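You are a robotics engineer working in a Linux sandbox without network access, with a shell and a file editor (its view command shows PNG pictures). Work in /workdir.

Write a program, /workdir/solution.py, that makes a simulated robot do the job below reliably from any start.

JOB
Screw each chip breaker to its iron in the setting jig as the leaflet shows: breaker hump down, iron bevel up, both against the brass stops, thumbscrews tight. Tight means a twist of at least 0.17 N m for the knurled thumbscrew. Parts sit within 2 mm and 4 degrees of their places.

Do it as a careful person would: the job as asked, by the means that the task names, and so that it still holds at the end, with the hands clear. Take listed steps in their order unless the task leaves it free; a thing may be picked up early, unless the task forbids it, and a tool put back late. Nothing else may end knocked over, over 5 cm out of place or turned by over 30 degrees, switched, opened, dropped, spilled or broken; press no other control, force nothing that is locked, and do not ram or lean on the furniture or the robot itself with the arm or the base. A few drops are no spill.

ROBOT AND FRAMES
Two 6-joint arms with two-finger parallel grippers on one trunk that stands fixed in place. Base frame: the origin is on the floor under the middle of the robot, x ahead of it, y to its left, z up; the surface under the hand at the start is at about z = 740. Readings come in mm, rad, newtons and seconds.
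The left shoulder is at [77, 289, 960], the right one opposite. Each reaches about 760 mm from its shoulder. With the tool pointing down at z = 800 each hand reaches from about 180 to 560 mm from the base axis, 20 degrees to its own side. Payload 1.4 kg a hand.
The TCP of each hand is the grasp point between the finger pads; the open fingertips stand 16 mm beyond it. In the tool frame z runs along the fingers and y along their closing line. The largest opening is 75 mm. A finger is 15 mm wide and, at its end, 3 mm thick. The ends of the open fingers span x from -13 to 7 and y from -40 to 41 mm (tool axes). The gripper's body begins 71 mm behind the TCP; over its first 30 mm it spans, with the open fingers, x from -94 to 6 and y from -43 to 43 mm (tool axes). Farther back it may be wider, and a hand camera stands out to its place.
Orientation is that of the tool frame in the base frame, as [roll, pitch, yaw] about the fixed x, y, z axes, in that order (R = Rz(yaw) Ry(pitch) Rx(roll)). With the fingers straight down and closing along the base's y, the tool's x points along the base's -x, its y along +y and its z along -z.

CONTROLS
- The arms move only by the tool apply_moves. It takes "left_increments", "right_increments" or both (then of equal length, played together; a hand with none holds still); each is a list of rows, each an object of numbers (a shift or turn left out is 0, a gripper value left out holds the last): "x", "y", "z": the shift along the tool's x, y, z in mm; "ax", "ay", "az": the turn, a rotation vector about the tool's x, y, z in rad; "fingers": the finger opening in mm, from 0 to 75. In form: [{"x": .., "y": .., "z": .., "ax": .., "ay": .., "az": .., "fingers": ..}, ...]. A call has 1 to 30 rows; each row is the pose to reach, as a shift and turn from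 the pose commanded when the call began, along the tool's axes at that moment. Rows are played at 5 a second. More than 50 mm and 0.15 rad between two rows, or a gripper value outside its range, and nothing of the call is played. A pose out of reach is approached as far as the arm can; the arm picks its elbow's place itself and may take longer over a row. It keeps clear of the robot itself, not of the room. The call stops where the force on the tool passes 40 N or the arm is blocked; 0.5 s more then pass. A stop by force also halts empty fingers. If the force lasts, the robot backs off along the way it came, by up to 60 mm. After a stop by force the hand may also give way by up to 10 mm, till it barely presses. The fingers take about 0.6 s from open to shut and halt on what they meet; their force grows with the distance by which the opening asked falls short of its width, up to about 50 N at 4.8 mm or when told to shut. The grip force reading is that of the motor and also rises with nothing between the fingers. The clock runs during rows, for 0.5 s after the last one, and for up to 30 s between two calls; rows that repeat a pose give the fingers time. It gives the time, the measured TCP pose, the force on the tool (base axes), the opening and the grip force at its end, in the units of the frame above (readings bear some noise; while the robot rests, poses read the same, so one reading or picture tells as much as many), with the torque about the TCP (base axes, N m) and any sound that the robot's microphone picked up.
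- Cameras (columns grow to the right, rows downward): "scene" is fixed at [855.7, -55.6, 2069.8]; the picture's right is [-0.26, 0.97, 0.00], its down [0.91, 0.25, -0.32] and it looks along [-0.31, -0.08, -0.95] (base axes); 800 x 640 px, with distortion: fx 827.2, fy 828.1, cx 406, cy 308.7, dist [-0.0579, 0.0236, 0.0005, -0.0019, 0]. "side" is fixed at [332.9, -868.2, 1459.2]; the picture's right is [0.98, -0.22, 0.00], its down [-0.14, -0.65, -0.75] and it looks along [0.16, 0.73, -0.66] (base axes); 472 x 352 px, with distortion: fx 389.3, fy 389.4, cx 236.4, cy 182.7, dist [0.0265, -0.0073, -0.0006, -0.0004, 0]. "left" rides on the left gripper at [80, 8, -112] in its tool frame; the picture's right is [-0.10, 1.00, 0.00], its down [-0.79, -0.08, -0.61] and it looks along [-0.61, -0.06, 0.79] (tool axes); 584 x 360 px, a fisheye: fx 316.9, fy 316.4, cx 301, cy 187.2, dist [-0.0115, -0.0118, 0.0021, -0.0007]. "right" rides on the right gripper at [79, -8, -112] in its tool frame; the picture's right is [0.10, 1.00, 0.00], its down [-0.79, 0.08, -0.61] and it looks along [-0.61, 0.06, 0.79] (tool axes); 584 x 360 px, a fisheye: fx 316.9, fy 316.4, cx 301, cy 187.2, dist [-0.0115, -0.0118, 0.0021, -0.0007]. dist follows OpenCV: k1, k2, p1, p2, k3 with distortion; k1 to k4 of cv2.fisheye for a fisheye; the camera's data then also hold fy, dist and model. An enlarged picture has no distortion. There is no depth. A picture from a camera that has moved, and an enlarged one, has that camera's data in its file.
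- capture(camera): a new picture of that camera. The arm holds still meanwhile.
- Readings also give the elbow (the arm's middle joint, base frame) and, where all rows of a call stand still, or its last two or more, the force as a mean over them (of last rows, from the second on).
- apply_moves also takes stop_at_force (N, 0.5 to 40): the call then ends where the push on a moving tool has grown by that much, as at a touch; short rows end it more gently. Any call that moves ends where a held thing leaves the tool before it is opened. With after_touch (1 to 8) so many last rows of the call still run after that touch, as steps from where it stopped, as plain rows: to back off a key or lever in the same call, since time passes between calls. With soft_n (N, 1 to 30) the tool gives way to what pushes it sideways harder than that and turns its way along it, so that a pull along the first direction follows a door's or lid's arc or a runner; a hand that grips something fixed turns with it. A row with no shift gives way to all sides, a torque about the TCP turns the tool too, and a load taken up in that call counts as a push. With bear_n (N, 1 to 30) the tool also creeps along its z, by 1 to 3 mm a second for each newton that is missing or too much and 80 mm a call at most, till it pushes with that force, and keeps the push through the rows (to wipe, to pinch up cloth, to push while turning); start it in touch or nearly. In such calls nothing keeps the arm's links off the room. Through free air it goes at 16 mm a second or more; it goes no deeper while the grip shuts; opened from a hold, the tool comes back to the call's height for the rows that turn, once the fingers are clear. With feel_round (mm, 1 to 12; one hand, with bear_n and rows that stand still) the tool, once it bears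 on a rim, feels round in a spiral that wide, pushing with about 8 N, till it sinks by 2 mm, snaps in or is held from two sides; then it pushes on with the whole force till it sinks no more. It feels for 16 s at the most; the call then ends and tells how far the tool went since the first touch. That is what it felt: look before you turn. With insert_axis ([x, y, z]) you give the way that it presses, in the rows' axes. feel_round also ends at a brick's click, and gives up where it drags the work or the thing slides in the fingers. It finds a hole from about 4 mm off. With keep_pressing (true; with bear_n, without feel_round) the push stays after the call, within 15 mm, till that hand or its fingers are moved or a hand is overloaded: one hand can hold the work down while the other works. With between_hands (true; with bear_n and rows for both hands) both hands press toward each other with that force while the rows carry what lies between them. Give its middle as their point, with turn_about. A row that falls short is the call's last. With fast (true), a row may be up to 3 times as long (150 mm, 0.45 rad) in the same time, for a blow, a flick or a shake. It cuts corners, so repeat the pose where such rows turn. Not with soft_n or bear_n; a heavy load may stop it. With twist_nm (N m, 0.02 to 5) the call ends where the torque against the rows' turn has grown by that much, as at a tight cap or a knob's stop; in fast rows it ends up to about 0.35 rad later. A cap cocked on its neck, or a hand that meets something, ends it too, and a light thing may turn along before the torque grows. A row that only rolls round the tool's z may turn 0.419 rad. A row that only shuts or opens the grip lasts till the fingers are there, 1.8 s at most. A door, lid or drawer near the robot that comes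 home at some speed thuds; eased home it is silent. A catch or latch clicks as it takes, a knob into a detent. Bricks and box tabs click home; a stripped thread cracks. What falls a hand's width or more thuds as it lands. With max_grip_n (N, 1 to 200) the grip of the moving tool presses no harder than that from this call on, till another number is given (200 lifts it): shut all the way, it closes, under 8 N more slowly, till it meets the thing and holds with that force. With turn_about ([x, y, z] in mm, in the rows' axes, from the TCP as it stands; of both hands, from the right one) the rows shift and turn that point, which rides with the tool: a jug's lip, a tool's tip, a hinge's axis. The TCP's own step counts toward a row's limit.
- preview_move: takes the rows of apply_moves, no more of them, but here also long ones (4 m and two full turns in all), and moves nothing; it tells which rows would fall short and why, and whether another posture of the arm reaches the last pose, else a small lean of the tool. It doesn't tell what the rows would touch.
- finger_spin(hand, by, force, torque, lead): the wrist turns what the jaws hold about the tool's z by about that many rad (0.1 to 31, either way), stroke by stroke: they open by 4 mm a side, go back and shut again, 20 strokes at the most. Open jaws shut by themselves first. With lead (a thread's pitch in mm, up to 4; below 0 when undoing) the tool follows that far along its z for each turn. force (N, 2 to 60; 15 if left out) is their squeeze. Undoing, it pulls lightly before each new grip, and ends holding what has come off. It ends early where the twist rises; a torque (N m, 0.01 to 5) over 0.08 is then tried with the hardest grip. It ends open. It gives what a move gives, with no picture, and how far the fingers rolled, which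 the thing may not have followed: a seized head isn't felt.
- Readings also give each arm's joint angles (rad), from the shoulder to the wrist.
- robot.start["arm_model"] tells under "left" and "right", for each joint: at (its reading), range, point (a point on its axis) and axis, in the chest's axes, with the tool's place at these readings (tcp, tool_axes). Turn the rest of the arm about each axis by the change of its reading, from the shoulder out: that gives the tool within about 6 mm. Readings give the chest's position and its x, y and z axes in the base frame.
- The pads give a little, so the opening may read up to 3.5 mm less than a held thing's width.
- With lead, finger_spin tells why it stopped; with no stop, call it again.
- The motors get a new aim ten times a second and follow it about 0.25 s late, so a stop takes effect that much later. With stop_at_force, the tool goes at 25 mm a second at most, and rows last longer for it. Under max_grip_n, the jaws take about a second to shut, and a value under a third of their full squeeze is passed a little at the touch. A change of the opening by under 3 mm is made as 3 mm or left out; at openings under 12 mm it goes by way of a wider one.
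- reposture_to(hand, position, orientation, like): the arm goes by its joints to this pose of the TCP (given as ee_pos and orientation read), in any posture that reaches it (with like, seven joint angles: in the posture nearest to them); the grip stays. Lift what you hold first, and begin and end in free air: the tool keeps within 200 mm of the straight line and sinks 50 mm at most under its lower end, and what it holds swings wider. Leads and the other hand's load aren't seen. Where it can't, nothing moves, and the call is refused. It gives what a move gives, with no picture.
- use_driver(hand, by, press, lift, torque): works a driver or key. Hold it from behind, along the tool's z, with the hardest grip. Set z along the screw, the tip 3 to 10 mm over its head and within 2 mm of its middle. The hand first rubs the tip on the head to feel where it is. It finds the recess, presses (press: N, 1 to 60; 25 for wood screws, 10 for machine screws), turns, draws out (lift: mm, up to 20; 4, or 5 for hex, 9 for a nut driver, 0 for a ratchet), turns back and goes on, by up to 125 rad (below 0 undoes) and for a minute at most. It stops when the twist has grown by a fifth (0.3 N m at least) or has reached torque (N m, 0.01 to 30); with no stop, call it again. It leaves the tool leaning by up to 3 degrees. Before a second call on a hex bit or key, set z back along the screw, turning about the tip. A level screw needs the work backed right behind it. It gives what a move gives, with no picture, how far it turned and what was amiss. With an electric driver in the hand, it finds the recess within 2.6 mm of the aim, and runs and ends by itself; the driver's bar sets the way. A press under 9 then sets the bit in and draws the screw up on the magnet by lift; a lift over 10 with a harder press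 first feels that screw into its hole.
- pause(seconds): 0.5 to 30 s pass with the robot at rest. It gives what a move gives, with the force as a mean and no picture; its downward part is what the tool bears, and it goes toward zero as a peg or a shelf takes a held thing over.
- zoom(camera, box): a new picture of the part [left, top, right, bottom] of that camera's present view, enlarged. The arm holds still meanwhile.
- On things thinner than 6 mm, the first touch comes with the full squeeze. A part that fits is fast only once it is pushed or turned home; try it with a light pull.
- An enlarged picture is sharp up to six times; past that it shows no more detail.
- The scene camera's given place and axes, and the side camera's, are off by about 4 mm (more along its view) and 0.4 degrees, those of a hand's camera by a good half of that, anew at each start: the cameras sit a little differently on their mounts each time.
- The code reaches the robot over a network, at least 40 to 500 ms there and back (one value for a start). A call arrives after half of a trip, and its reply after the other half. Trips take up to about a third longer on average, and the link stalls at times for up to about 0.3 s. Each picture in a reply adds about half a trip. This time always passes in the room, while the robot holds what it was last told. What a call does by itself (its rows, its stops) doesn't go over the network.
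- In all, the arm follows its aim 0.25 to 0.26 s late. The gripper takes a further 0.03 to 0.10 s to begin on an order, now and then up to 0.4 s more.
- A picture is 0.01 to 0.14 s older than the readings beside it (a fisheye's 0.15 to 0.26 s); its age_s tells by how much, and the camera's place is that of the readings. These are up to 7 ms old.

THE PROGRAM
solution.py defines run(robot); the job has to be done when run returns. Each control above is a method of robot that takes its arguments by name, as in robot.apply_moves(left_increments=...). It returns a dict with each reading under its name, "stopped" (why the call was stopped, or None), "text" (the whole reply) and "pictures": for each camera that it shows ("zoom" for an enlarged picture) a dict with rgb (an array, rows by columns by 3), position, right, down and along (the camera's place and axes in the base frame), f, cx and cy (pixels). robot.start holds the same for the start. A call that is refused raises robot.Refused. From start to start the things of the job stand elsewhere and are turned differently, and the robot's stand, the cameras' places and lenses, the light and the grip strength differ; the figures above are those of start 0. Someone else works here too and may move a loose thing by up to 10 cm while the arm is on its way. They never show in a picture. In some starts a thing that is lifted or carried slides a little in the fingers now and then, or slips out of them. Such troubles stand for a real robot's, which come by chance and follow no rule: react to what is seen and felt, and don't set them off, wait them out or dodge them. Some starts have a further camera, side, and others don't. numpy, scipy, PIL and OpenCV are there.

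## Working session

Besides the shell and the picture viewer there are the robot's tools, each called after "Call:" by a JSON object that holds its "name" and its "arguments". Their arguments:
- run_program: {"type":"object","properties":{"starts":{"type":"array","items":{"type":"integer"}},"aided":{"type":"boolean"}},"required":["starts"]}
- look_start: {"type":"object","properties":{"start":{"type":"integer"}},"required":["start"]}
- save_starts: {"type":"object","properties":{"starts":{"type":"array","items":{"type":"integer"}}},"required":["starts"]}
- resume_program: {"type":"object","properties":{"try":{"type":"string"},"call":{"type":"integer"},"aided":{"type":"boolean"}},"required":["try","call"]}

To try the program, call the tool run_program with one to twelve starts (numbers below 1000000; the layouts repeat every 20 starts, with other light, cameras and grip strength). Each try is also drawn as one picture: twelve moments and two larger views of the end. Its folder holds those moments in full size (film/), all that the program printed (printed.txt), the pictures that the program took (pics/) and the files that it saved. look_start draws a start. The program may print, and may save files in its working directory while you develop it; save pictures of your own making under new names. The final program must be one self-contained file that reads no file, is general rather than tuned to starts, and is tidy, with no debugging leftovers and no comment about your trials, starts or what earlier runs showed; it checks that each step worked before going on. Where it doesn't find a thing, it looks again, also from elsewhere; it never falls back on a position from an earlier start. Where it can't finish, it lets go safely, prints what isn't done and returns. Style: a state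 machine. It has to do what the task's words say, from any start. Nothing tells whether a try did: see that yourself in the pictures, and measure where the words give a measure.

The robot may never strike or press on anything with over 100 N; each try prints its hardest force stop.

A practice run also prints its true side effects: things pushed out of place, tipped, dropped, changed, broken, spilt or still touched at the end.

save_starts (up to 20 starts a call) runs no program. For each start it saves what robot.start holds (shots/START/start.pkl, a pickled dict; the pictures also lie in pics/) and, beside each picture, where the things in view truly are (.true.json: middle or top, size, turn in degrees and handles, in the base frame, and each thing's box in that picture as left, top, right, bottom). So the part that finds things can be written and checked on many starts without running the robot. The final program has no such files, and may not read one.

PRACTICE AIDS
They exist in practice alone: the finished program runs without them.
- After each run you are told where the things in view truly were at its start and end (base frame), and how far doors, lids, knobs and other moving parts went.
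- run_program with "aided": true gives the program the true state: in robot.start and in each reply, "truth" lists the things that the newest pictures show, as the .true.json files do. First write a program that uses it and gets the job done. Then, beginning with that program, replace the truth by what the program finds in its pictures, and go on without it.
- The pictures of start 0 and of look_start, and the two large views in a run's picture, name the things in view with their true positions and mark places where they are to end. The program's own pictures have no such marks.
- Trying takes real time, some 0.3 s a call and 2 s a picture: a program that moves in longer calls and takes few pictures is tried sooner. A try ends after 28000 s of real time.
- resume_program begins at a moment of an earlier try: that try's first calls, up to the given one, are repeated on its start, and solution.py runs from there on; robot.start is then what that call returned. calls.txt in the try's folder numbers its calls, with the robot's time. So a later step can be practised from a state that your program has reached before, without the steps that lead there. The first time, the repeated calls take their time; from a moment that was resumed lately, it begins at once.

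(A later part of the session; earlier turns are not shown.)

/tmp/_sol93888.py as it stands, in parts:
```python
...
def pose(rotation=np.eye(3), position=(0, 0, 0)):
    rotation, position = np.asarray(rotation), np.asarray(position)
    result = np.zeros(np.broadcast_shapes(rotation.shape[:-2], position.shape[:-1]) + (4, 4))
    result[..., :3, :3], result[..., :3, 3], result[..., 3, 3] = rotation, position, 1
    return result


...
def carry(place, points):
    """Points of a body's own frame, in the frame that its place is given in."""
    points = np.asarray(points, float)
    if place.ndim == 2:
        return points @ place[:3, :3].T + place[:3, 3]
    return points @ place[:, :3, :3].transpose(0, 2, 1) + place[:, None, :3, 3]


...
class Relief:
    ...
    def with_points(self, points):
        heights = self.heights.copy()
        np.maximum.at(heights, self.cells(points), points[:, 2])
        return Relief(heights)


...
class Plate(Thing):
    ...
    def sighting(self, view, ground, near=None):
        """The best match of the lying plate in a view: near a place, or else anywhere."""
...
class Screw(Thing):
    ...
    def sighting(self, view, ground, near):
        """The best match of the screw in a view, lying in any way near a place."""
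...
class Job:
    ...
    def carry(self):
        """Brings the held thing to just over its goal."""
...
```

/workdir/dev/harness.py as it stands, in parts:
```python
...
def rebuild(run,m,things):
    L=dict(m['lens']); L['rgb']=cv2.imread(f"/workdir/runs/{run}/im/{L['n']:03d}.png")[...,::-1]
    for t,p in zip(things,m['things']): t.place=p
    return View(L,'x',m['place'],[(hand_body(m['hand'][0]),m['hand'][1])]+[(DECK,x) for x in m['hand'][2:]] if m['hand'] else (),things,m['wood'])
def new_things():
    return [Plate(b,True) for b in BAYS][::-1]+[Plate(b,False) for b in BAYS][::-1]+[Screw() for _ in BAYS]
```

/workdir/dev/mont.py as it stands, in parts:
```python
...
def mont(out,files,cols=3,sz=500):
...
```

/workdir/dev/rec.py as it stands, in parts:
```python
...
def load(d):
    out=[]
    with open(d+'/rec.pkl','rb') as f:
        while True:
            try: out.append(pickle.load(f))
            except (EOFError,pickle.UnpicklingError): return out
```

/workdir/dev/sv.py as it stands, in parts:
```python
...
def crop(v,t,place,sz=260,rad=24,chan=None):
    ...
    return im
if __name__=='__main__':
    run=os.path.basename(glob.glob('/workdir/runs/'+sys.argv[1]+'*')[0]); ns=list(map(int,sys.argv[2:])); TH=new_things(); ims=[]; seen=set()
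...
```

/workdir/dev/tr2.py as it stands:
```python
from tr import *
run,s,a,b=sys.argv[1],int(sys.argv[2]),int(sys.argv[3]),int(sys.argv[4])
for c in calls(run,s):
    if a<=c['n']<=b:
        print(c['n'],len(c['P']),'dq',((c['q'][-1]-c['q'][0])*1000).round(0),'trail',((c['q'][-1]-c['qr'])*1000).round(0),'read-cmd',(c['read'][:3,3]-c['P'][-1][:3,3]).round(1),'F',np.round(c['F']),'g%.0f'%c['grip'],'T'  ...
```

View /workdir/v/s.png

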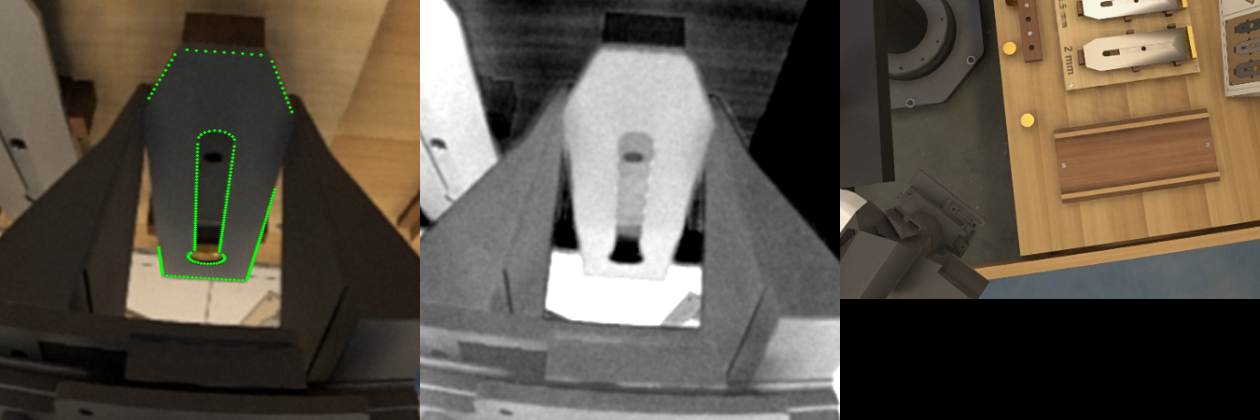

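```bash
cd /workdir; dev/lg 032_start24 118 220 'CHOOSE\|PRINT\|learn\|RECOVER\|SEARCH' | cut -c1-140; echo; dev/lg 032_start37 28 50 'CHOOSE\|PRINT\|learn\|RECOVER\|SEARCH'| cut -c1-140;  dev/lg 032_start37 119 146 'CHOOSE\|PRINT\|learn\|RECOVER\|SEARCH'| cut -c1-150; dev/lg 032_start37 311 315 'CHOOSE\|PRINT\|RECOVER\|SEARCH'| cut -c1-140
```

```text
[123 229]   sighting medium B near (-26.8 240.1 18.8 y90.3 t0.1@-74) r0.97 true(-25 240 16 y90 t0 top18)
[123 229] DRAG medium B l c3.0 (-32 242 36 yaw-15 lean42 cant0) -> (-205.6 239.1 19.0 y90.0 t0.0@89) drag
[126 232]   sighting medium B near (-27.2 239.8 18.7 y90.5 t0.1@-94) r0.98 true(-25 240 16 y90 t0 top18)
[134 252]   sighting medium B near (-197.6 244.1 19.2 y92.7 t0.1@79) r0.21 true(-32 239 16 y89 t0 top18)
[134 252]   sighting medium B any (-41.1 238.8 19.1 y94.2 t0.1@-81) r0.94 true(-32 239 16 y89 t0 top18)
[134 252] APPROACH medium B l c2.8 (-56 239 37 yaw-15 lean35 cant0) -> (-206.1 238.8 19.1 y94.2 t0.1@-81) drag
[137 260]   sighting medium B near (-33.7 239.3 19.0 y90.4 t0.1@-91) r0.99 true(-32 239 16 y89 t0 top18)
[137 260] DRAG medium B l c2.9 (-49 240 37 yaw-15 lean35 cant0) -> (-198.7 239.3 19.0 y90.4 t0.1@-91) drag
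[140 265]   sighting medium B near (-33.5 239.2 18.8 y89.8 t0.1@-75) r0.97 true(-32 239 16 y89 t0 top18)
[148 285]   sighting medium B near (-201.4 241.9 18.9 y90.7 t0.0@-25) r0.12 true(-39 239 16 y92 t0 top18)
[148 285]   sighting medium B any (-40.8 -198.0 22.7 y-76.3 t2.7@-35) r0.67 true(-39 239 16 y92 t0 top18)
[148 285] TROUBLE choose no way is known to fetch the medium chip breaker
[153 298]   sighting medium B any (-40.1 238.5 19.0 y92.3 t0.0@94) r1.00 true(-39 239 16 y92 t0 top18)
[153 298] APPROACH medium B l c2.9 (-55 239 37 yaw-15 lean35 cant0) -> (-205.1 238.5 19.0 y92.3 t0.0@94) drag
[157 310]   sighting medium B near (-40.4 239.4 18.9 y92.1 t0.1@-117) r0.95 true(-39 239 16 y92 t0 top18)
[157 310] DRAG medium B l c2.9 (-56 240 37 yaw-15 lean35 cant0) -> (-205.1 238.5 19.0 y92.3 t0.0@94) drag
[160 313]   sighting medium B near (-40.8 239.5 18.9 y92.2 t0.1@-133) r0.97 true(-39 239 16 y92 t0 top18)
[168 333]   sighting medium B near (-209.9 240.1 18.9 y92.5 t0.1@-58) r0.15 true(-44 239 16 y93 t0 top18)
[168 333]   sighting medium B any (-41.7 -200.6 22.8 y-75.1 t3.2@-36) r0.65 true(-44 239 16 y93 t0 top18)
[168 333] TROUBLE choose no way is known to fetch the medium chip breaker
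[173 346]   sighting medium B any (-44.2 238.3 19.0 y92.9 t0.0@100) r1.00 true(-44 239 16 y93 t0 top18)
[173 346] APPROACH medium B l c2.9 (-48 239 37 yaw-15 lean35 cant0) -> (-209.2 238.3 19.0 y92.9 t0.0@100) drag
[177 358]   sighting medium B near (-44.7 239.2 18.9 y92.9 t0.1@-120) r0.97 true(-44 239 16 y93 t0 top18)
[177 358] DRAG medium B l c2.9 (-48 240 37 yaw-15 lean35 cant0) -> (-209.2 238.3 19.0 y92.9 t0.0@100) drag
[180 361]   sighting medium B near (-44.9 239.2 18.9 y92.9 t0.1@-129) r0.95 true(-44 239 16 y93 t0 top18)
[186 378]   sighting medium B near (-207.8 238.9 19.0 y91.5 t0.1@-29) r0.15 true(-62 240 16 y96 t0 top18)
[186 378]   sighting medium B any (-68.6 239.9 19.1 y99.9 t0.1@-85) r0.94 true(-62 240 16 y96 t0 top18)
[186 378] APPROACH medium B l c2.7 (-72 240 37 yaw-0 lean35 cant0) -> (-218.6 239.9 19.1 y99.9 t0.1@-85) drag
[189 385]   sighting medium B near (-63.8 239.5 19.0 y97.0 t0.1@-115) r0.98 true(-62 240 16 y96 t0 top18)
[189 385] DRAG medium B l c2.7 (-67 239 37 yaw-0 lean35 cant0) -> (-213.8 239.5 19.0 y97.0 t0.1@-115) drag
[192 390]   sighting medium B near (-63.6 239.5 19.0 y96.6 t0.1@-136) r0.98 true(-62 240 16 y96 t0 top18)
[199 408]   sighting medium B near (-214.0 239.7 19.0 y96.7 t0.0@-38) r0.10 true(-111 244 16 y108 t0 top18)
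[199 408]   sighting medium B any (-114.8 243.4 19.1 y111.9 t0.1@-70) r0.94 true(-111 244 16 y108 t0 top18)
[199 408] APPROACH medium B l c2.7 (-116 243 37 yaw-0 lean28 cant0) -> (-219.8 243.4 19.1 y111.9 t0.1@-70) drag
[202 414]   sighting medium B near (-112.7 243.4 19.0 y109.0 t0.1@-95) r0.97 true(-111 244 16 y108 t0 top18)
[202 414] DRAG medium B l c2.7 (-114 243 37 yaw-3 lean28 cant0) -> (-219.8 243.4 19.1 y111.9 t0.1@-70) drag
[205 418]   sighting medium B near (-112.8 243.5 18.9 y108.8 t0.1@-113) r0.95 true(-111 244 16 y108 t0 top18)
[213 434]   sighting medium B near (-217.9 243.0 19.0 y112.3 t0.0@34) r0.18 true(-187 242 16 y107 t0 top18)
[213 434]   sighting medium B any (-188.6 242.0 19.0 y107.1 t0.1@-113) r0.96 true(-187 242 16 y107 t0 top18)
[213 434] APPROACH medium B r c2.6 (-185 230 25 yaw107 lean35 cant-0) -> (-59.4 0.0 26.5 y0.0 t0.0@0) 
[219 451]   sighting medium B near (-186.4 241.8 19.1 y106.9 t0.2@-68) r0.94 true(-187 242 16 y107 t0 top18)
[219 451] GRASP medium B r c2.6 (-183 230 25 yaw107 lean35 cant0) -> (-59.4 0.0 26.5 y0.0 t0.0@0) 

[32 63]   sighting wide B near (-205.9 240.0 18.9 y90.0 t0.0@-63) r0.95 true(-205 240 16 y90 t0 top18)
[32 63] DRAG wide B l c3.9 (-202 240 37 yaw0 lean10 cant0) -> (-235.2 238.9 19.0 y90.0 t0.0@91) drag
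[35 66]   sighting wide B near (-206.0 240.0 18.9 y90.1 t0.0@-90) r0.93 true(-205 240 16 y90 t0 top18)
[42 77]   sighting wide B near (-232.9 240.8 19.0 y90.1 t0.0@-60) r0.45 true(-212 240 16 y91 t0 top18)
[42 77]   sighting wide B any (-213.5 241.2 19.0 y90.7 t0.0@113) r0.96 true(-212 240 16 y91 t0 top18)
[42 77] TROUBLE drag the wide chip breaker didn't follow the fingers
[44 81] APPROACH narrow B l c1.5 (-115 228 26 yaw90 lean28 cant-0) -> (-59.4 80.0 26.5 y0.0 t0.0@0) 
[47 87]   sighting narrow B near (-116.7 239.3 19.1 y90.2 t0.1@-98) r0.95 true(-115 240 16 y90 t0 top18)
[47 87] GRASP narrow B l c1.5 (-117 229 26 yaw90 lean28 cant-0) -> (-59.4 80.0 26.5 y0.0 t0.0@0) 
[50 90]   sighting narrow B near (-116.9 239.2 19.2 y90.3 t0.1@-93) r0.96 true(-115 240 16 y90 t0 top18)
[119 196]   sighting wide B near (-149.8 79.5 37.1 y-0.5 t0.4@175) r0.94 true(-149 80 34 y360 t1 top38)
[119 196] GRASP wide B r c1.1 (-160 80 44 yaw-1 lean28 cant-0) -> (-59.4 -88.0 26.5 y0.0 t0.0@0) 
[122 199]   sighting wide B near (-149.2 79.5 36.1 y-0.4 t1.1@16) r0.87 true(-149 80 34 y360 t1 top38)
[128 207]   grip 56.6
[131 211]   measure wide B (-150.2 81.5 57.3 y-1.2 t1.6@23) r0.85 d [1.3 2.  0. ] [ 0.   0.  -0.9] true(-150 82 55 y359 t2 top60)
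[131 211] CARRY
[136 217]   measure wide B (-57.9 -87.3 51.1 y-0.5 t0.4@-156) r0.58 d [ 0.3 -0.   0.1] [-0.2 -0.3 -0.2] true(-58 -87 49 y360 t1 top52)
[136 217]   measure wide B (-57.4 -87.3 50.9 y-0.4 t0.7@-157) r0.56 d [ 0.9  0.  -0.1] [-0.1 -0.5 -0.1] true(-58 -87 49 y360 t1 top52)
[136 217] TROUBLE carry the wide chip breaker can't be made out in the fingers
[142 232]   sighting wide B any (-61.7 -87.6 27.5 y0.2 t1.6@0) r1.00 true(-61 -88 25 y0 t1 top29)
[142 232] APPROACH wide B r c1.0 (-72 -88 34 yaw0 lean26 cant0) -> (-59.4 -88.0 26.5 y0.0 t0.0@0) 
[146 242]   sighting wide B near (-61.7 -87.8 27.5 y0.2 t1.5@0) r0.96 true(-61 -88 25 y0 t1 top29)
[146 242] GRASP wide B r c1.0 (-72 -88 34 yaw0 lean26 cant-0) -> (-59.4 -88.0 26.5 y0.0 t0.0@0) 
[311 493]   learn r ok 302 0.70 [ 1.1 -4.2  4.2] [-1.   0.3 -0.1] (-203 -304 64 yaw90 lean27 cant0)
[311 493]   sighting medium I near (-204.8 -270.6 19.3 y90.1 t0.3@75) r1.00 true(-205 -270 17 y90 t0 top19)
[311 493] GRASP medium I r c3.7 (-205 -301 29 yaw90 lean28 cant0) -> (-84.9 0.0 29.5 y0.0 t0.0@0) 
[314 496]   learn r ok 262 0.68 [-0.6 -1.1  0.8] [-0.1 -0.   0.1] (-206 -302 43 yaw90 lean28 cant0)
[314 496]   sighting medium I near (-204.6 -275.7 22.7 y90.1 t1.3@79) r1.00 true(-205 -270 17 y90 t0 top19)
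[314 496] TROUBLE grasp the medium iron has moved
```

```bash
cd /workdir/dev; python3 tr2.py 032_start24 24 126 131; python3 tr2.py 032_start24 24 206 210;  python3 tr2.py 032_start37 37 35 39; python3 tr2.py 023_start0 0 108 114; cd ..; grep -h -A3 "DRAG" runs/02[0-3]*/log.txt | grep DRAG | cut -c1-120; dev/lg 023_start0 105 120 'CHOOSE\|learn' | cut -c1-120;  dev/lg 032_start32 100 155 'CHOOSE\|learn\|APPR\|PRINT\|RECO' | cut -c1-120
```

```text
127 2 dq [-0.  0. -3.  5. -0. -3.] trail [ 17. -35.  71. -34. -14.  11.] read-cmd [  4.  -11.4   0.9] F [ 0. -0.  1.] g30  elb 0.79
128 2 dq [-0. -0. -1.  3. -1. -3.] trail [ 17. -41.  83. -43. -13.   8.] read-cmd [  4.4 -11.4   0.5] F [ 7. -3. -2.] g30  elb 0.77
129 2 dq [-0. -3.  6. -4. -0. -3.] trail [ 16. -44.  80. -44.  -8.   7.] read-cmd [  2.8 -10.8  -2.7] F [ 4. -3. -2.] g30  elb 0.78
130 30 dq [ -74. -238.  576. -340.   52.  -58.] trail [ 20. -28.  52. -28. -12.  12.] read-cmd [  3.1 -12.3  -1. ] F [ 5. -3. -3.] g30  elb 1.39
131 24 dq [-112. -214.  428. -200.   73.  -85.] trail [ 24. -30.  54. -31. -20.  13.] read-cmd [  3.7 -12.7  -1.6] F [ 2. -1. -1.] g30  elb 1.81
206 2 dq [ 3. -4.  6. -6. -6.  9.] trail [ 21. -38.  70. -36. -13.  23.] read-cmd [  2.6 -12.7  -0.9] F [-2.  2. -0.] g30  elb 0.91
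207 2 dq [ 1. -3.  1. -2. -0.  2.] trail [ 20. -40.  79. -43. -10.  19.] read-cmd [  3.5 -12.9   0.2] F [-2.  1. -1.] g30  elb 0.90
208 2 dq [-1. -2.  6. -5.  2. -2.] trail [ 18. -43.  84. -47.  -9.  16.] read-cmd [  4.1 -12.2   0.1] F [ 2. -1. -0.] g30  elb 0.90
209 30 dq [-103. -238.  563. -309.   47.  -97.] trail [ 20. -25.  63.  28. -43.   8.] read-cmd [ 21.  -16.1   9.2] F [ 5. -0.  4.] g30  elb 1.49
210 6 dq [-19. -34.  65. -26.   8. -17.] trail [ 19. -22.  57.  38. -43.   7.] read-cmd [ 21.7 -16.2   9.4] F [ 4. -0.  4.] g30  elb 1.56
36 2 dq [ 1.  0. -0.  3.  1. -4.] trail [-103.   70.  -30.  -30.   30. -102.] read-cmd [ 5.  43.9 21. ] F [-2.  1.  0.] g30  elb 1.40
37 2 dq [ 1. -3.  2. -0.  0. -3.] trail [-105.   67.  -26.  -32.   30. -101.] read-cmd [ 5.4 44.3 20.5] F [-2.  1. -0.] g30  elb 1.40
38 2 dq [-1. -3.  3. -1.  0. -0.] trail [-105.   65.  -23.  -34.   31. -101.] read-cmd [ 5.6 44.2 20.4] F [-1. -0. -1.] g30  elb 1.40
39 16 dq [ -27.  -38.  194. -155.    4.  -26.] trail [-109.   86.  -29.   42.    3. -118.] read-cmd [27.7 42.5 28.1] F [ 6. -1.  7.] g30  elb 1.60
109 2 dq [ 3. -4.  8. -4. -4.  2.] trail [ 2. -6.  9. -7. -5.  2.] read-cmd [-0.1 -0.2 -0.9] F [ 4. -2. -0.] g30  elb 0.74
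110 2 dq [ 2. -4.  3. -1. -4.  0.] trail [  0. -11.  15. -11.  -2.   3.] read-cmd [ 0.1  0.  -1.9] F [ 4. -2. -1.] g30  elb 0.73
111 2 dq [-0. -5.  5. -2. -0.  1.] trail [  1. -11.  17. -14.  -2.   3.] read-cmd [-0.  -0.2 -1.5] F [ 4. -1. -1.] g30  elb 0.74
112 30 dq [ -89. -311.  711. -384.   39.  -81.] trail [ -1.   5.   8.  72. -28. -12.] read-cmd [20.4 -4.  11.5] F [ 4. -2.  6.] g30  elb 1.46
113 20 dq [ -93. -181.  343. -141.   40.  -87.] trail [ -3.   6.   8.  88. -36. -15.] read-cmd [24.  -5.6 12.4] F [ 5. -1.  5.] g30  elb 1.80
114 7 dq [  6. -93. -65. 205. -11.   7.] trail [-1. -2. -3.  8. -3. -6.] read-cmd [ 0.7  0.8 -1. ] F [ 2. -1. -1.] g30  elb 1.75
[84 177] DRAG medium B l c2.2 (-28 240 37 yaw-0 lean28 cant0) -> (-205.3 238.6 19.0 y90.1 t0.0@94) drag
[188 391] DRAG narrow I r c5.9 (-24 -268 37 yaw0 lean20 cant-0) -> (-55.5 -268.7 19.0 y90.0 t0.0@-90) drag
[105 200] DRAG medium B l c2.1 (-28 240 37 yaw-0 lean28 cant0) -> (-205.3 238.6 19.0 y90.1 t0.0@95) drag
[105 200]   sighting medium B near (-26.5 240.0 18.9 y90.0 t0.1@-165) r0.93 true(-25 240 16 y90 t0 top18)
[105 200] DRAG medium B l c2.1 (-28 240 37 yaw-0 lean28 cant0) -> (-205.3 238.6 19.0 y90.1 t0.0@95) drag
[108 204]   sighting medium B near (-26.6 240.2 18.9 y90.1 t0.1@-165) r0.95 true(-25 240 16 y90 t0 top18)
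[116 225]   sighting medium B near (-201.1 234.7 19.0 y90.2 t0.0@87) r0.07 true(-169 236 16 y94 t0 top18)
[116 225]   sighting medium B any (-171.2 235.5 19.0 y94.5 t0.1@-132) r0.98 true(-169 236 16 y94 t0 top18)
[116 225] APPROACH medium B r c0.5 (-171 229 26 yaw94 lean28 cant-0) -> (-59.4 0.0 26.5 y0.0 t0.0@0) 
[100 163]   sighting medium B near (-26.6 240.0 18.9 y90.0 t0.0@160) r0.96 true(-25 240 16 y90 t0 top18)
[100 163] DRAG medium B l c2.6 (-28 240 37 yaw0 lean28 cant0) -> (-220.6 239.3 19.0 y89.9 t0.0@115) drag
[103 166]   sighting medium B near (-26.6 240.2 18.9 y90.1 t0.0@-98) r0.98 true(-25 240 16 y90 t0 top18)
[111 186]   sighting medium B near (-228.7 243.5 18.9 y88.5 t0.1@-84) r0.10 true(-61 244 16 y101 t0 top18)
[111 186]   sighting medium B any (-54.6 -208.5 23.9 y-86.1 t4.3@-6) r0.87 true(-61 244 16 y101 t0 top18)
[116 201]   sighting medium B near (-48.6 -210.4 22.5 y-85.1 t8.9@165) r0.08 true(-61 244 16 y101 t0 top18)
[116 201]   sighting medium B any (-353.4 -287.1 4.6 y-95.7 t1.3@85) r0.47 true(-61 244 16 y101 t0 top18)
[116 201] TROUBLE approach the medium chip breaker is no longer where it was
[118 205] SEARCH
[121 211]   sighting medium B any (-61.6 243.6 19.0 y101.5 t0.0@145) r0.99 true(-61 244 16 y101 t0 top18)
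[125 222]   sighting medium B near (-62.2 244.1 19.0 y101.4 t0.1@-136) r0.97 true(-61 244 16 y101 t0 top18)
[125 222] DRAG medium B l c2.8 (-61 244 37 yaw-0 lean20 cant0) -> (-226.6 243.6 19.0 y101.5 t0.0@145) drag
[128 224]   sighting medium B near (-62.3 244.2 19.0 y101.4 t0.1@-131) r0.96 true(-61 244 16 y101 t0 top18)
[136 243]   sighting medium B near (-225.0 234.9 19.0 y102.8 t0.1@128) r0.05 true(-182 248 16 y114 t0 top18)
[136 243]   sighting medium B any (-183.9 248.0 19.0 y115.2 t0.0@-82) r0.94 true(-182 248 16 y114 t0 top18)
[139 249]   sighting medium B near (-183.4 247.9 19.0 y114.6 t0.0@-101) r0.97 true(-182 248 16 y114 t0 top18)
[139 249] DRAG medium B l c3.5 (-179 248 37 yaw-1 lean10 cant0) -> (-228.9 248.0 19.0 y115.2 t0.0@-82) drag
[142 252]   sighting medium B near (-183.5 247.8 19.0 y114.6 t0.0@-99) r0.97 true(-182 248 16 y114 t0 top18)
[149 264]   sighting medium B near (-227.1 248.4 19.0 y114.9 t0.0@65) r0.03 true(-202 247 16 y114 t0 top18)
[149 264]   sighting medium B any (-203.5 246.9 19.0 y114.4 t0.0@-92) r0.96 true(-202 247 16 y114 t0 top18)
[155 282]   sighting medium B near (-202.6 246.2 18.9 y114.7 t0.3@103) r0.94 true(-202 247 16 y114 t0 top18)
[155 282] GRASP medium B r c4.0 (-197 234 26 yaw115 lean42 cant0) -> (-59.4 0.0 26.5 y0.0 t0.0@0) 
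```

```bash
cd /workdir; dev/lg 032_start25 370 504 'CHOOSE\|PRINT\|learn . ok\|RECOVER\|SEARCH' | cut -c1-150
```

```text
[374 605]   sighting screw near (-227.5 140.7 11.6 y144.5 t45.1@145) r0.77 true(-226 137 8 y232 t44 top24)
[374 605] GRASP screw r c0.8 (-228 141 25 yaw-35 lean8 cant0) -> (-75.4 -88.0 38.0 y0.0 t0.0@0) 
[378 608]   sighting screw near (-227.9 140.8 11.6 y139.9 t45.7@153) r0.77 true(-226 137 8 y232 t44 top24)
[384 618]   grip 8.2
[384 618] TROUBLE grasp the thumbscrew isn't in the fingers: they are 8.2 mm apart
[390 628]   sighting screw near (-221.8 141.0 11.6 y84.2 t43.1@98) r0.83 true(-221 140 8 y217 t43 top25)
[390 628] APPROACH screw r c0.2 (-222 146 22 yaw98 lean-21 cant-0) -> (-75.4 0.0 38.0 y0.0 t0.0@0) 
[394 637]   sighting screw near (-222.4 142.2 11.5 y95.1 t42.4@98) r0.84 true(-221 140 8 y217 t43 top25)
[394 637] GRASP screw r c0.2 (-223 147 22 yaw98 lean-20 cant-0) -> (-75.4 0.0 38.0 y0.0 t0.0@0) 
[398 640]   sighting screw near (-222.4 142.2 11.7 y89.7 t43.0@97) r0.84 true(-221 140 8 y217 t43 top25)
[404 649]   grip 21.4
[408 652]   measure screw (-223.9 142.9 37.0 y90.0 t42.4@97) r0.81 d [-0.5 -0.  -0.1] [ 0.6 -0.   0.1] true(-223 140 34 y219 t43 top51)
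[408 652] CARRY
[414 659]   measure screw (-76.5 1.2 60.5 y90.3 t0.6@-22) r0.83 d [-0.1  0.4 -0.2] [ 0.1  0.3 -0.2] true(-76 1 57 y226 t1 top66)
[421 666]   measure screw (-75.0 -0.9 44.6 y90.0 t1.4@-85) r0.88 d [ 0.1 -0.1  0.3] [1.5 0.4 0.2] true(-74 -2 41 y226 t1 top50)
[421 666] SET_DOWN
[430 676]   sighting screw near (-75.3 3.1 39.3 y92.9 t22.6@88) r0.75 true(-75 3 35 y223 t23 top49)
[430 676] CHECK_JIG
[434 685]   measure narrow I (-79.7 79.4 29.5 y0.3 t0.1@-6) r0.93 d [-0.3 -0.6 -0. ] [0.  0.1 0.3] true(-79 80 28 y0 t0 top29)
[434 685]   measure medium I (-84.9 0.3 29.5 y0.1 t0.0@-5) r0.93 d [ 0.   0.3 -0. ] [0.  0.  0.1] true(-84 0 28 y0 t0 top29)
[434 685]   measure wide I (-89.5 -87.6 29.5 y-0.0 t0.0@-16) r0.93 d [-0.1  0.4 -0. ] [ 0.  0. -0.] true(-89 -88 28 y0 t0 top29)
[434 685] APPROACH screw r c0.0 (-75 6 50 yaw92 lean-8 cant2) -> (-75.4 0.0 38.0 y0.0 t0.0@0) 
[438 694] REACH_SCREW
[442 702]   sighting screw near (-75.9 7.1 41.2 y135.9 t44.8@145) r0.81 true(-75 3 35 y223 t23 top49)
[442 702] TROUBLE reach_screw the thumbscrew doesn't stand in its hole
[444 706] CHECK_JIG
[448 712]   measure narrow I (-79.7 79.4 29.5 y0.3 t0.1@-7) r0.93 d [-0.3 -0.6 -0. ] [0.  0.1 0.3] true(-79 80 28 y0 t0 top29)
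[448 712]   measure medium I (-84.9 0.3 29.5 y0.1 t0.0@-8) r0.95 d [ 0.   0.3 -0. ] [0.  0.  0.1] true(-84 0 28 y0 t0 top29)
[448 712]   measure wide I (-89.5 -87.6 29.5 y0.0 t0.0@-16) r0.93 d [-0.1  0.4 -0. ] [0. 0. 0.] true(-89 -88 28 y0 t0 top29)
[448 712] APPROACH screw r c0.4 (-77 9 52 yaw-33 lean15 cant-3) -> (-75.4 0.0 38.0 y0.0 t0.0@0) 
[453 720]   sighting screw near (-76.2 6.5 40.6 y152.2 t44.5@160) r0.84 true(-75 3 35 y223 t23 top49)
[453 720] APPROACH screw r c0.5 (-79 8 51 yaw-17 lean22 cant-3) -> (-75.4 0.0 38.0 y0.0 t0.0@0) 
[457 724]   sighting screw near (-77.7 6.5 40.5 y-179.5 t43.6@178) r0.83 true(-75 3 35 y223 t23 top49)
[457 724] APPROACH screw r c0.5 (-82 7 51 yaw-1 lean29 cant-1) -> (-75.4 0.0 38.0 y0.0 t0.0@0) 
[461 728]   sighting screw near (-77.1 5.1 39.6 y93.4 t30.7@98) r0.75 true(-75 3 35 y223 t23 top49)
[461 728] APPROACH screw r c0.2 (-77 7 50 yaw-77 lean16 cant-3) -> (-75.4 0.0 38.0 y0.0 t0.0@0) 
[465 733] REACH_SCREW
[469 737]   sighting screw near (-76.8 6.0 41.1 y150.5 t47.2@148) r0.85 true(-75 3 35 y223 t23 top49)
[469 737] TROUBLE reach_screw the thumbscrew doesn't stand in its hole
[471 741] CHECK_JIG
[475 747]   measure narrow I (-79.7 79.4 29.5 y0.2 t0.0@-6) r0.94 d [-0.3 -0.6 -0. ] [0.  0.  0.2] true(-79 80 28 y0 t0 top29)
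[475 747]   measure medium I (-84.9 0.3 29.5 y0.1 t0.0@-7) r0.94 d [ 0.   0.3 -0. ] [0.  0.  0.1] true(-84 0 28 y0 t0 top29)
[475 747]   measure wide I (-89.5 -87.6 29.5 y0.0 t0.0@-17) r0.93 d [-0.1  0.4 -0. ] [0. 0. 0.] true(-89 -88 28 y0 t0 top29)
[475 747] APPROACH screw r c0.4 (-82 9 51 yaw142 lean-24 cant-6) -> (-75.4 0.0 38.0 y0.0 t0.0@0) 
[480 758] APPROACH screw r c0.2 (-75 6 50 yaw70 lean-3 cant0) -> (-75.4 0.0 38.0 y0.0 t0.0@0) 
[484 764] REACH_SCREW
[488 770]   sighting screw near (-76.9 5.4 40.8 y167.9 t45.9@166) r0.86 true(-75 3 35 y223 t23 top49)
[488 770] TROUBLE reach_screw the thumbscrew doesn't stand in its hole
[490 774] CHECK_JIG
[494 780]   measure narrow I (-79.7 79.4 29.5 y0.3 t0.0@-5) r0.94 d [-0.3 -0.6 -0. ] [0.  0.  0.3] true(-79 80 28 y0 t0 top29)
[494 780]   measure medium I (-84.9 0.3 29.5 y0.1 t0.0@-6) r0.95 d [ 0.   0.3 -0. ] [0.  0.  0.1] true(-84 0 28 y0 t0 top29)
[494 780]   measure wide I (-89.5 -87.6 29.5 y0.0 t0.0@-15) r0.94 d [-0.1  0.4 -0. ] [0. 0. 0.] true(-89 -88 28 y0 t0 top29)
[494 780] APPROACH screw r c0.6 (-82 7 51 yaw-13 lean31 cant-1) -> (-75.4 0.0 38.0 y0.0 t0.0@0) 
[498 787]   sighting screw near (-77.5 5.8 39.6 y5.5 t17.3@84) r0.79 true(-75 3 35 y223 t23 top49)
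[498 787] APPROACH screw r c0.3 (-77 2 50 yaw-84 lean-13 cant-4) -> (-75.4 0.0 38.0 y0.0 t0.0@0) 
[502 793] GRASP screw r c0.6 (-74 2 48 yaw-79 lean-10 cant-1) -> (-75.4 0.0 38.0 y0.0 t0.0@0) 
```

```bash
cd /workdir/dev; python3 sv.py 032_start25 374 378 421 430 442 457 461 469 498 502
```

```text
(no output)
```

View /workdir/v/s.png

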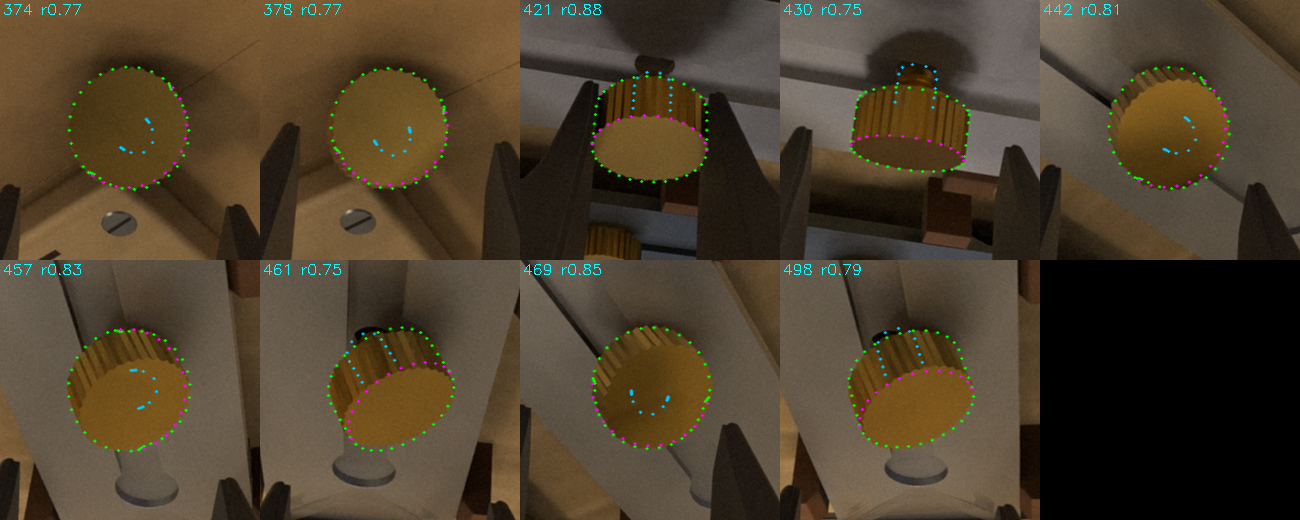

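```bash
cd /workdir/dev; cat > t18.py <<'E'
# screw sightings of recorded aided runs against the truth
from sv import *
import pickle
def collect():
    out=[]
    for d_ in sorted(glob.glob('/workdir/runs/02[13]_*')+glob.glob('/workdir/runs/03[2-9]_*')):
        run=os.path.basename(d_); s=int(run.split('start')[1]); J=Jof(s); truth=None; stop=745 if run=='023_start0' else 9999
        if not os.path.exists(d_+'/rec.pkl') or run=='032_start24': continue
        for n,k,d in load(d_):
            if k=='call': truth=d[2].get('truth') or truth
            if k=='sighting' and d['thing']>5 and d['near'] is not None and truth and n<stop:
                c=[x for x in truth if 'thumbscrew' in x['name']]
                if not c: continue
                x=min(c,key=lambda x:np.linalg.norm(x['centre']-J-d['near'][:3,3])); q=x['centre']-J
                if np.linalg.norm(q-d['near'][:3,3])<14: out.append((run,n,d,q,x['tilt']))
    return out
if __name__=='__main__':
    if len(sys.argv)>1 and sys.argv[1]=='c': pickle.dump(collect(),open('/tmp/scr.pkl','wb'))
    D=pickle.load(open('/tmp/scr.pkl','rb')); TH=new_things(); E=[]; ims=[]; t0=time.time()
    for run,n,d,q,tilt in D:
        v=rebuild(run,d['view'],TH); t=TH[d['thing']]
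        sk=[carry(x.place,x.skin) for x in TH if x.place is not None and x is not t]
        g=STATION_RELIEF.with_points(np.concatenate(sk)) if sk else STATION_RELIEF
        near=d['near'] if v.lens['f']>2000 and not v.own else pose(position=d['near'][:3,3])
        p,r=t.sighting(v,g,near); ti=np.arccos(p[2,2])/DEG; e=p[:3,3]-3.65*p[:3,2]-q
        bad=abs(ti-tilt)>9 or np.linalg.norm(e)>(3 if v.own else 7); E.append((bad,bool(v.own),r,abs(ti-tilt),np.linalg.norm(e)))
        if bad:
            print(run[1:3]+run[9:],n,'hand' if v.own else 'scene','tilt %.0f/%d'%(ti,tilt),e.round(1),'r%.2f'%r); a=crop(v,t,p,sz=200); cv2.putText(a,f"{n} r{r:.2f}",(2,14),0,.5,(255,255,0),1); ims.append(a)
    E=np.array(E); h=E[:,1]>0
    print(len(E),'bad hand',E[h,0].sum(),'of',h.sum(),'scene',E[~h,0].sum(),'rating pct',np.percentile(E[h,2],(0,10,50)),np.percentile(E[~h,2],(0,10,50)),'median tilt,pos',np.median(E[h,3:],0),'%.0fs'%(time.time()-t0))
    if ims: mont('/workdir/v/s.png',ims[:14],7,200)
E
python3 t18.py c
```

```text
210 474 hand tilt 1/0 [ 2.6 -1.9  3.4] r0.78
210 508 hand tilt 45/23 [1.7 0.8 2. ] r0.84
213 503 hand tilt 0/0 [-0.3 -4.6  2.8] r0.83
213 510 hand tilt 1/0 [-1.9 -0.2  3.9] r0.82
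213 513 hand tilt 179/0 [-0.5 -0.9  7.3] r0.76
3225 378 hand tilt 45/44 [0.9 2.8 0.9] r0.76
3225 453 hand tilt 44/23 [1.3 2.7 3.3] r0.84
3225 457 hand tilt 44/23 [0.2 3.4 2.8] r0.83
3225 461 hand tilt 20/23 [-2.6  1.1  1.7] r0.82
3225 469 hand tilt 47/23 [0.8 1.6 3.6] r0.85
3225 488 hand tilt 46/23 [0.9 1.8 3.2] r0.86
3232 515 hand tilt 0/0 [ 0.8 -3.  -0.9] r0.79
3232 519 hand tilt 2/0 [ 1.4 -3.6 -0.8] r0.79
3232 644 hand tilt 2/0 [-0.2 -7.5  1.4] r0.84
106 bad hand 14.0 of 82 scene 0.0 rating pct [0.73 0.77 0.84] [0.83 0.83 0.86] median tilt,pos [0.84 1.19] 17s
```

View /workdir/v/s.png

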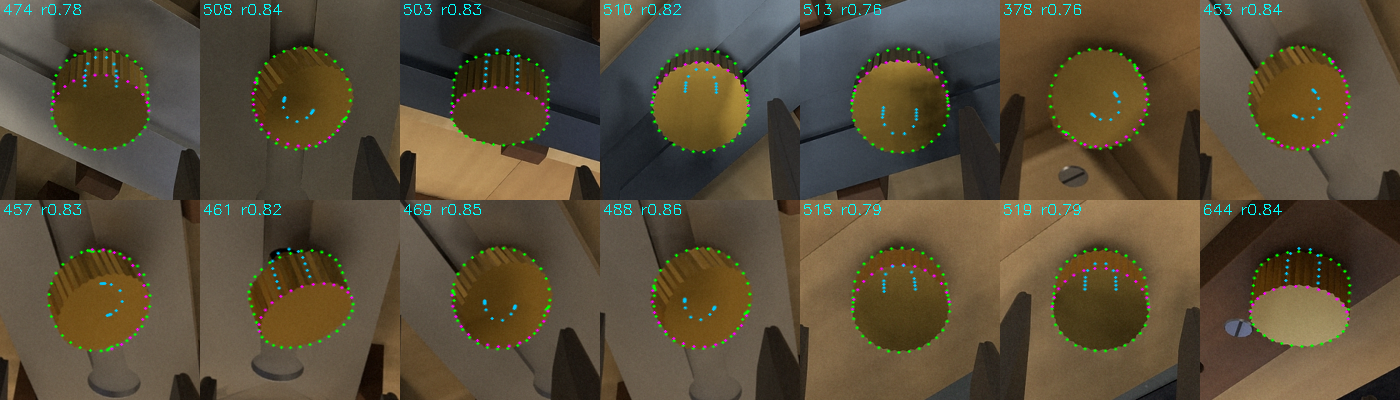

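```bash
cd /workdir; dev/lg 032_start32 512 520 'CHOOSE\|PRINT' | cut -c1-150;  dev/lg 032_start32 636 656 'CHOOSE\|PRINT' | cut -c1-150
```

```text
[514 876]   learn r ok 109 0.63 [ 1.5  0.9 -4.8] [-1.1  0.4 -0.1] (-294 173 50 yaw138 lean-1 cant1)
[515 876]   sighting screw near (-294.6 169.1 11.5 y14.6 t0.4@159) r0.80 true(-295 172 9 y122 t0 top17)
[515 876] GRASP screw r c0.0 (-295 170 22 yaw138 lean-0 cant-0) -> (-75.4 -88.0 38.0 y0.0 t0.0@0) 
[518 879]   learn r ok 99 0.60 [-1.3  0.2 -0.8] [-0.3  0.   0.3] (-296 169 33 yaw138 lean-1 cant1)
[519 879]   sighting screw near (-294.1 168.6 11.7 y-4.5 t1.1@110) r0.79 true(-295 172 9 y122 t0 top17)
[639 1109]   learn r ok 629 0.69 [0.  0.3 0.1] [ 0.1 -0.2 -0.1] (-273 -59 63 yaw20 lean26 cant-0)
[640 1109]   sighting screw near (-269.7 -56.3 19.8 y-6.8 t1.0@176) r0.89 true(-270 -57 16 y90 t0 top25)
[640 1109] APPROACH screw r c0.7 (-267 -61 32 yaw123 lean29 cant-1) -> (-75.4 80.0 38.0 y0.0 t0.0@0) 
[643 1116]   learn r ok 295 0.62 [ 0.8 -4.1  0.4] [-1.  -0.4  0.4] (-266 -65 62 yaw123 lean28 cant-0)
[644 1116]   sighting screw near (-268.9 -66.3 23.0 y-1.3 t2.2@74) r0.81 true(-270 -57 16 y90 t0 top25)
[644 1116] APPROACH screw r c0.4 (-270 -70 33 yaw69 lean28 cant-0) -> (-75.4 80.0 38.0 y0.0 t0.0@0) 
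[647 1121]   learn r ok 264 0.69 [ 0.1  0.9 -0.3] [ 0.3 -0.  -0.2] (-271 -70 62 yaw69 lean28 cant-0)
[648 1121]   sighting screw near (-270.5 -56.7 20.2 y-0.8 t0.5@-13) r0.87 true(-270 -57 16 y90 t0 top25)
[648 1121] APPROACH screw l c0.7 (-276 -56 32 yaw-11 lean29 cant0) -> (-75.4 80.0 38.0 y0.0 t0.0@0) 
[653 1137]   learn l ok 496 0.65 [ 2.7  2.2 -1.9] [ 0.6 -0.7 -0.1] (-274 -54 61 yaw-11 lean30 cant0)
[654 1137]   sighting screw near (-269.5 -57.1 19.9 y-4.6 t0.6@-165) r0.87 true(-270 -57 16 y90 t0 top25)
[654 1137] GRASP screw l c0.7 (-275 -56 32 yaw-11 lean31 cant0) -> (-75.4 80.0 38.0 y0.0 t0.0@0) 
```

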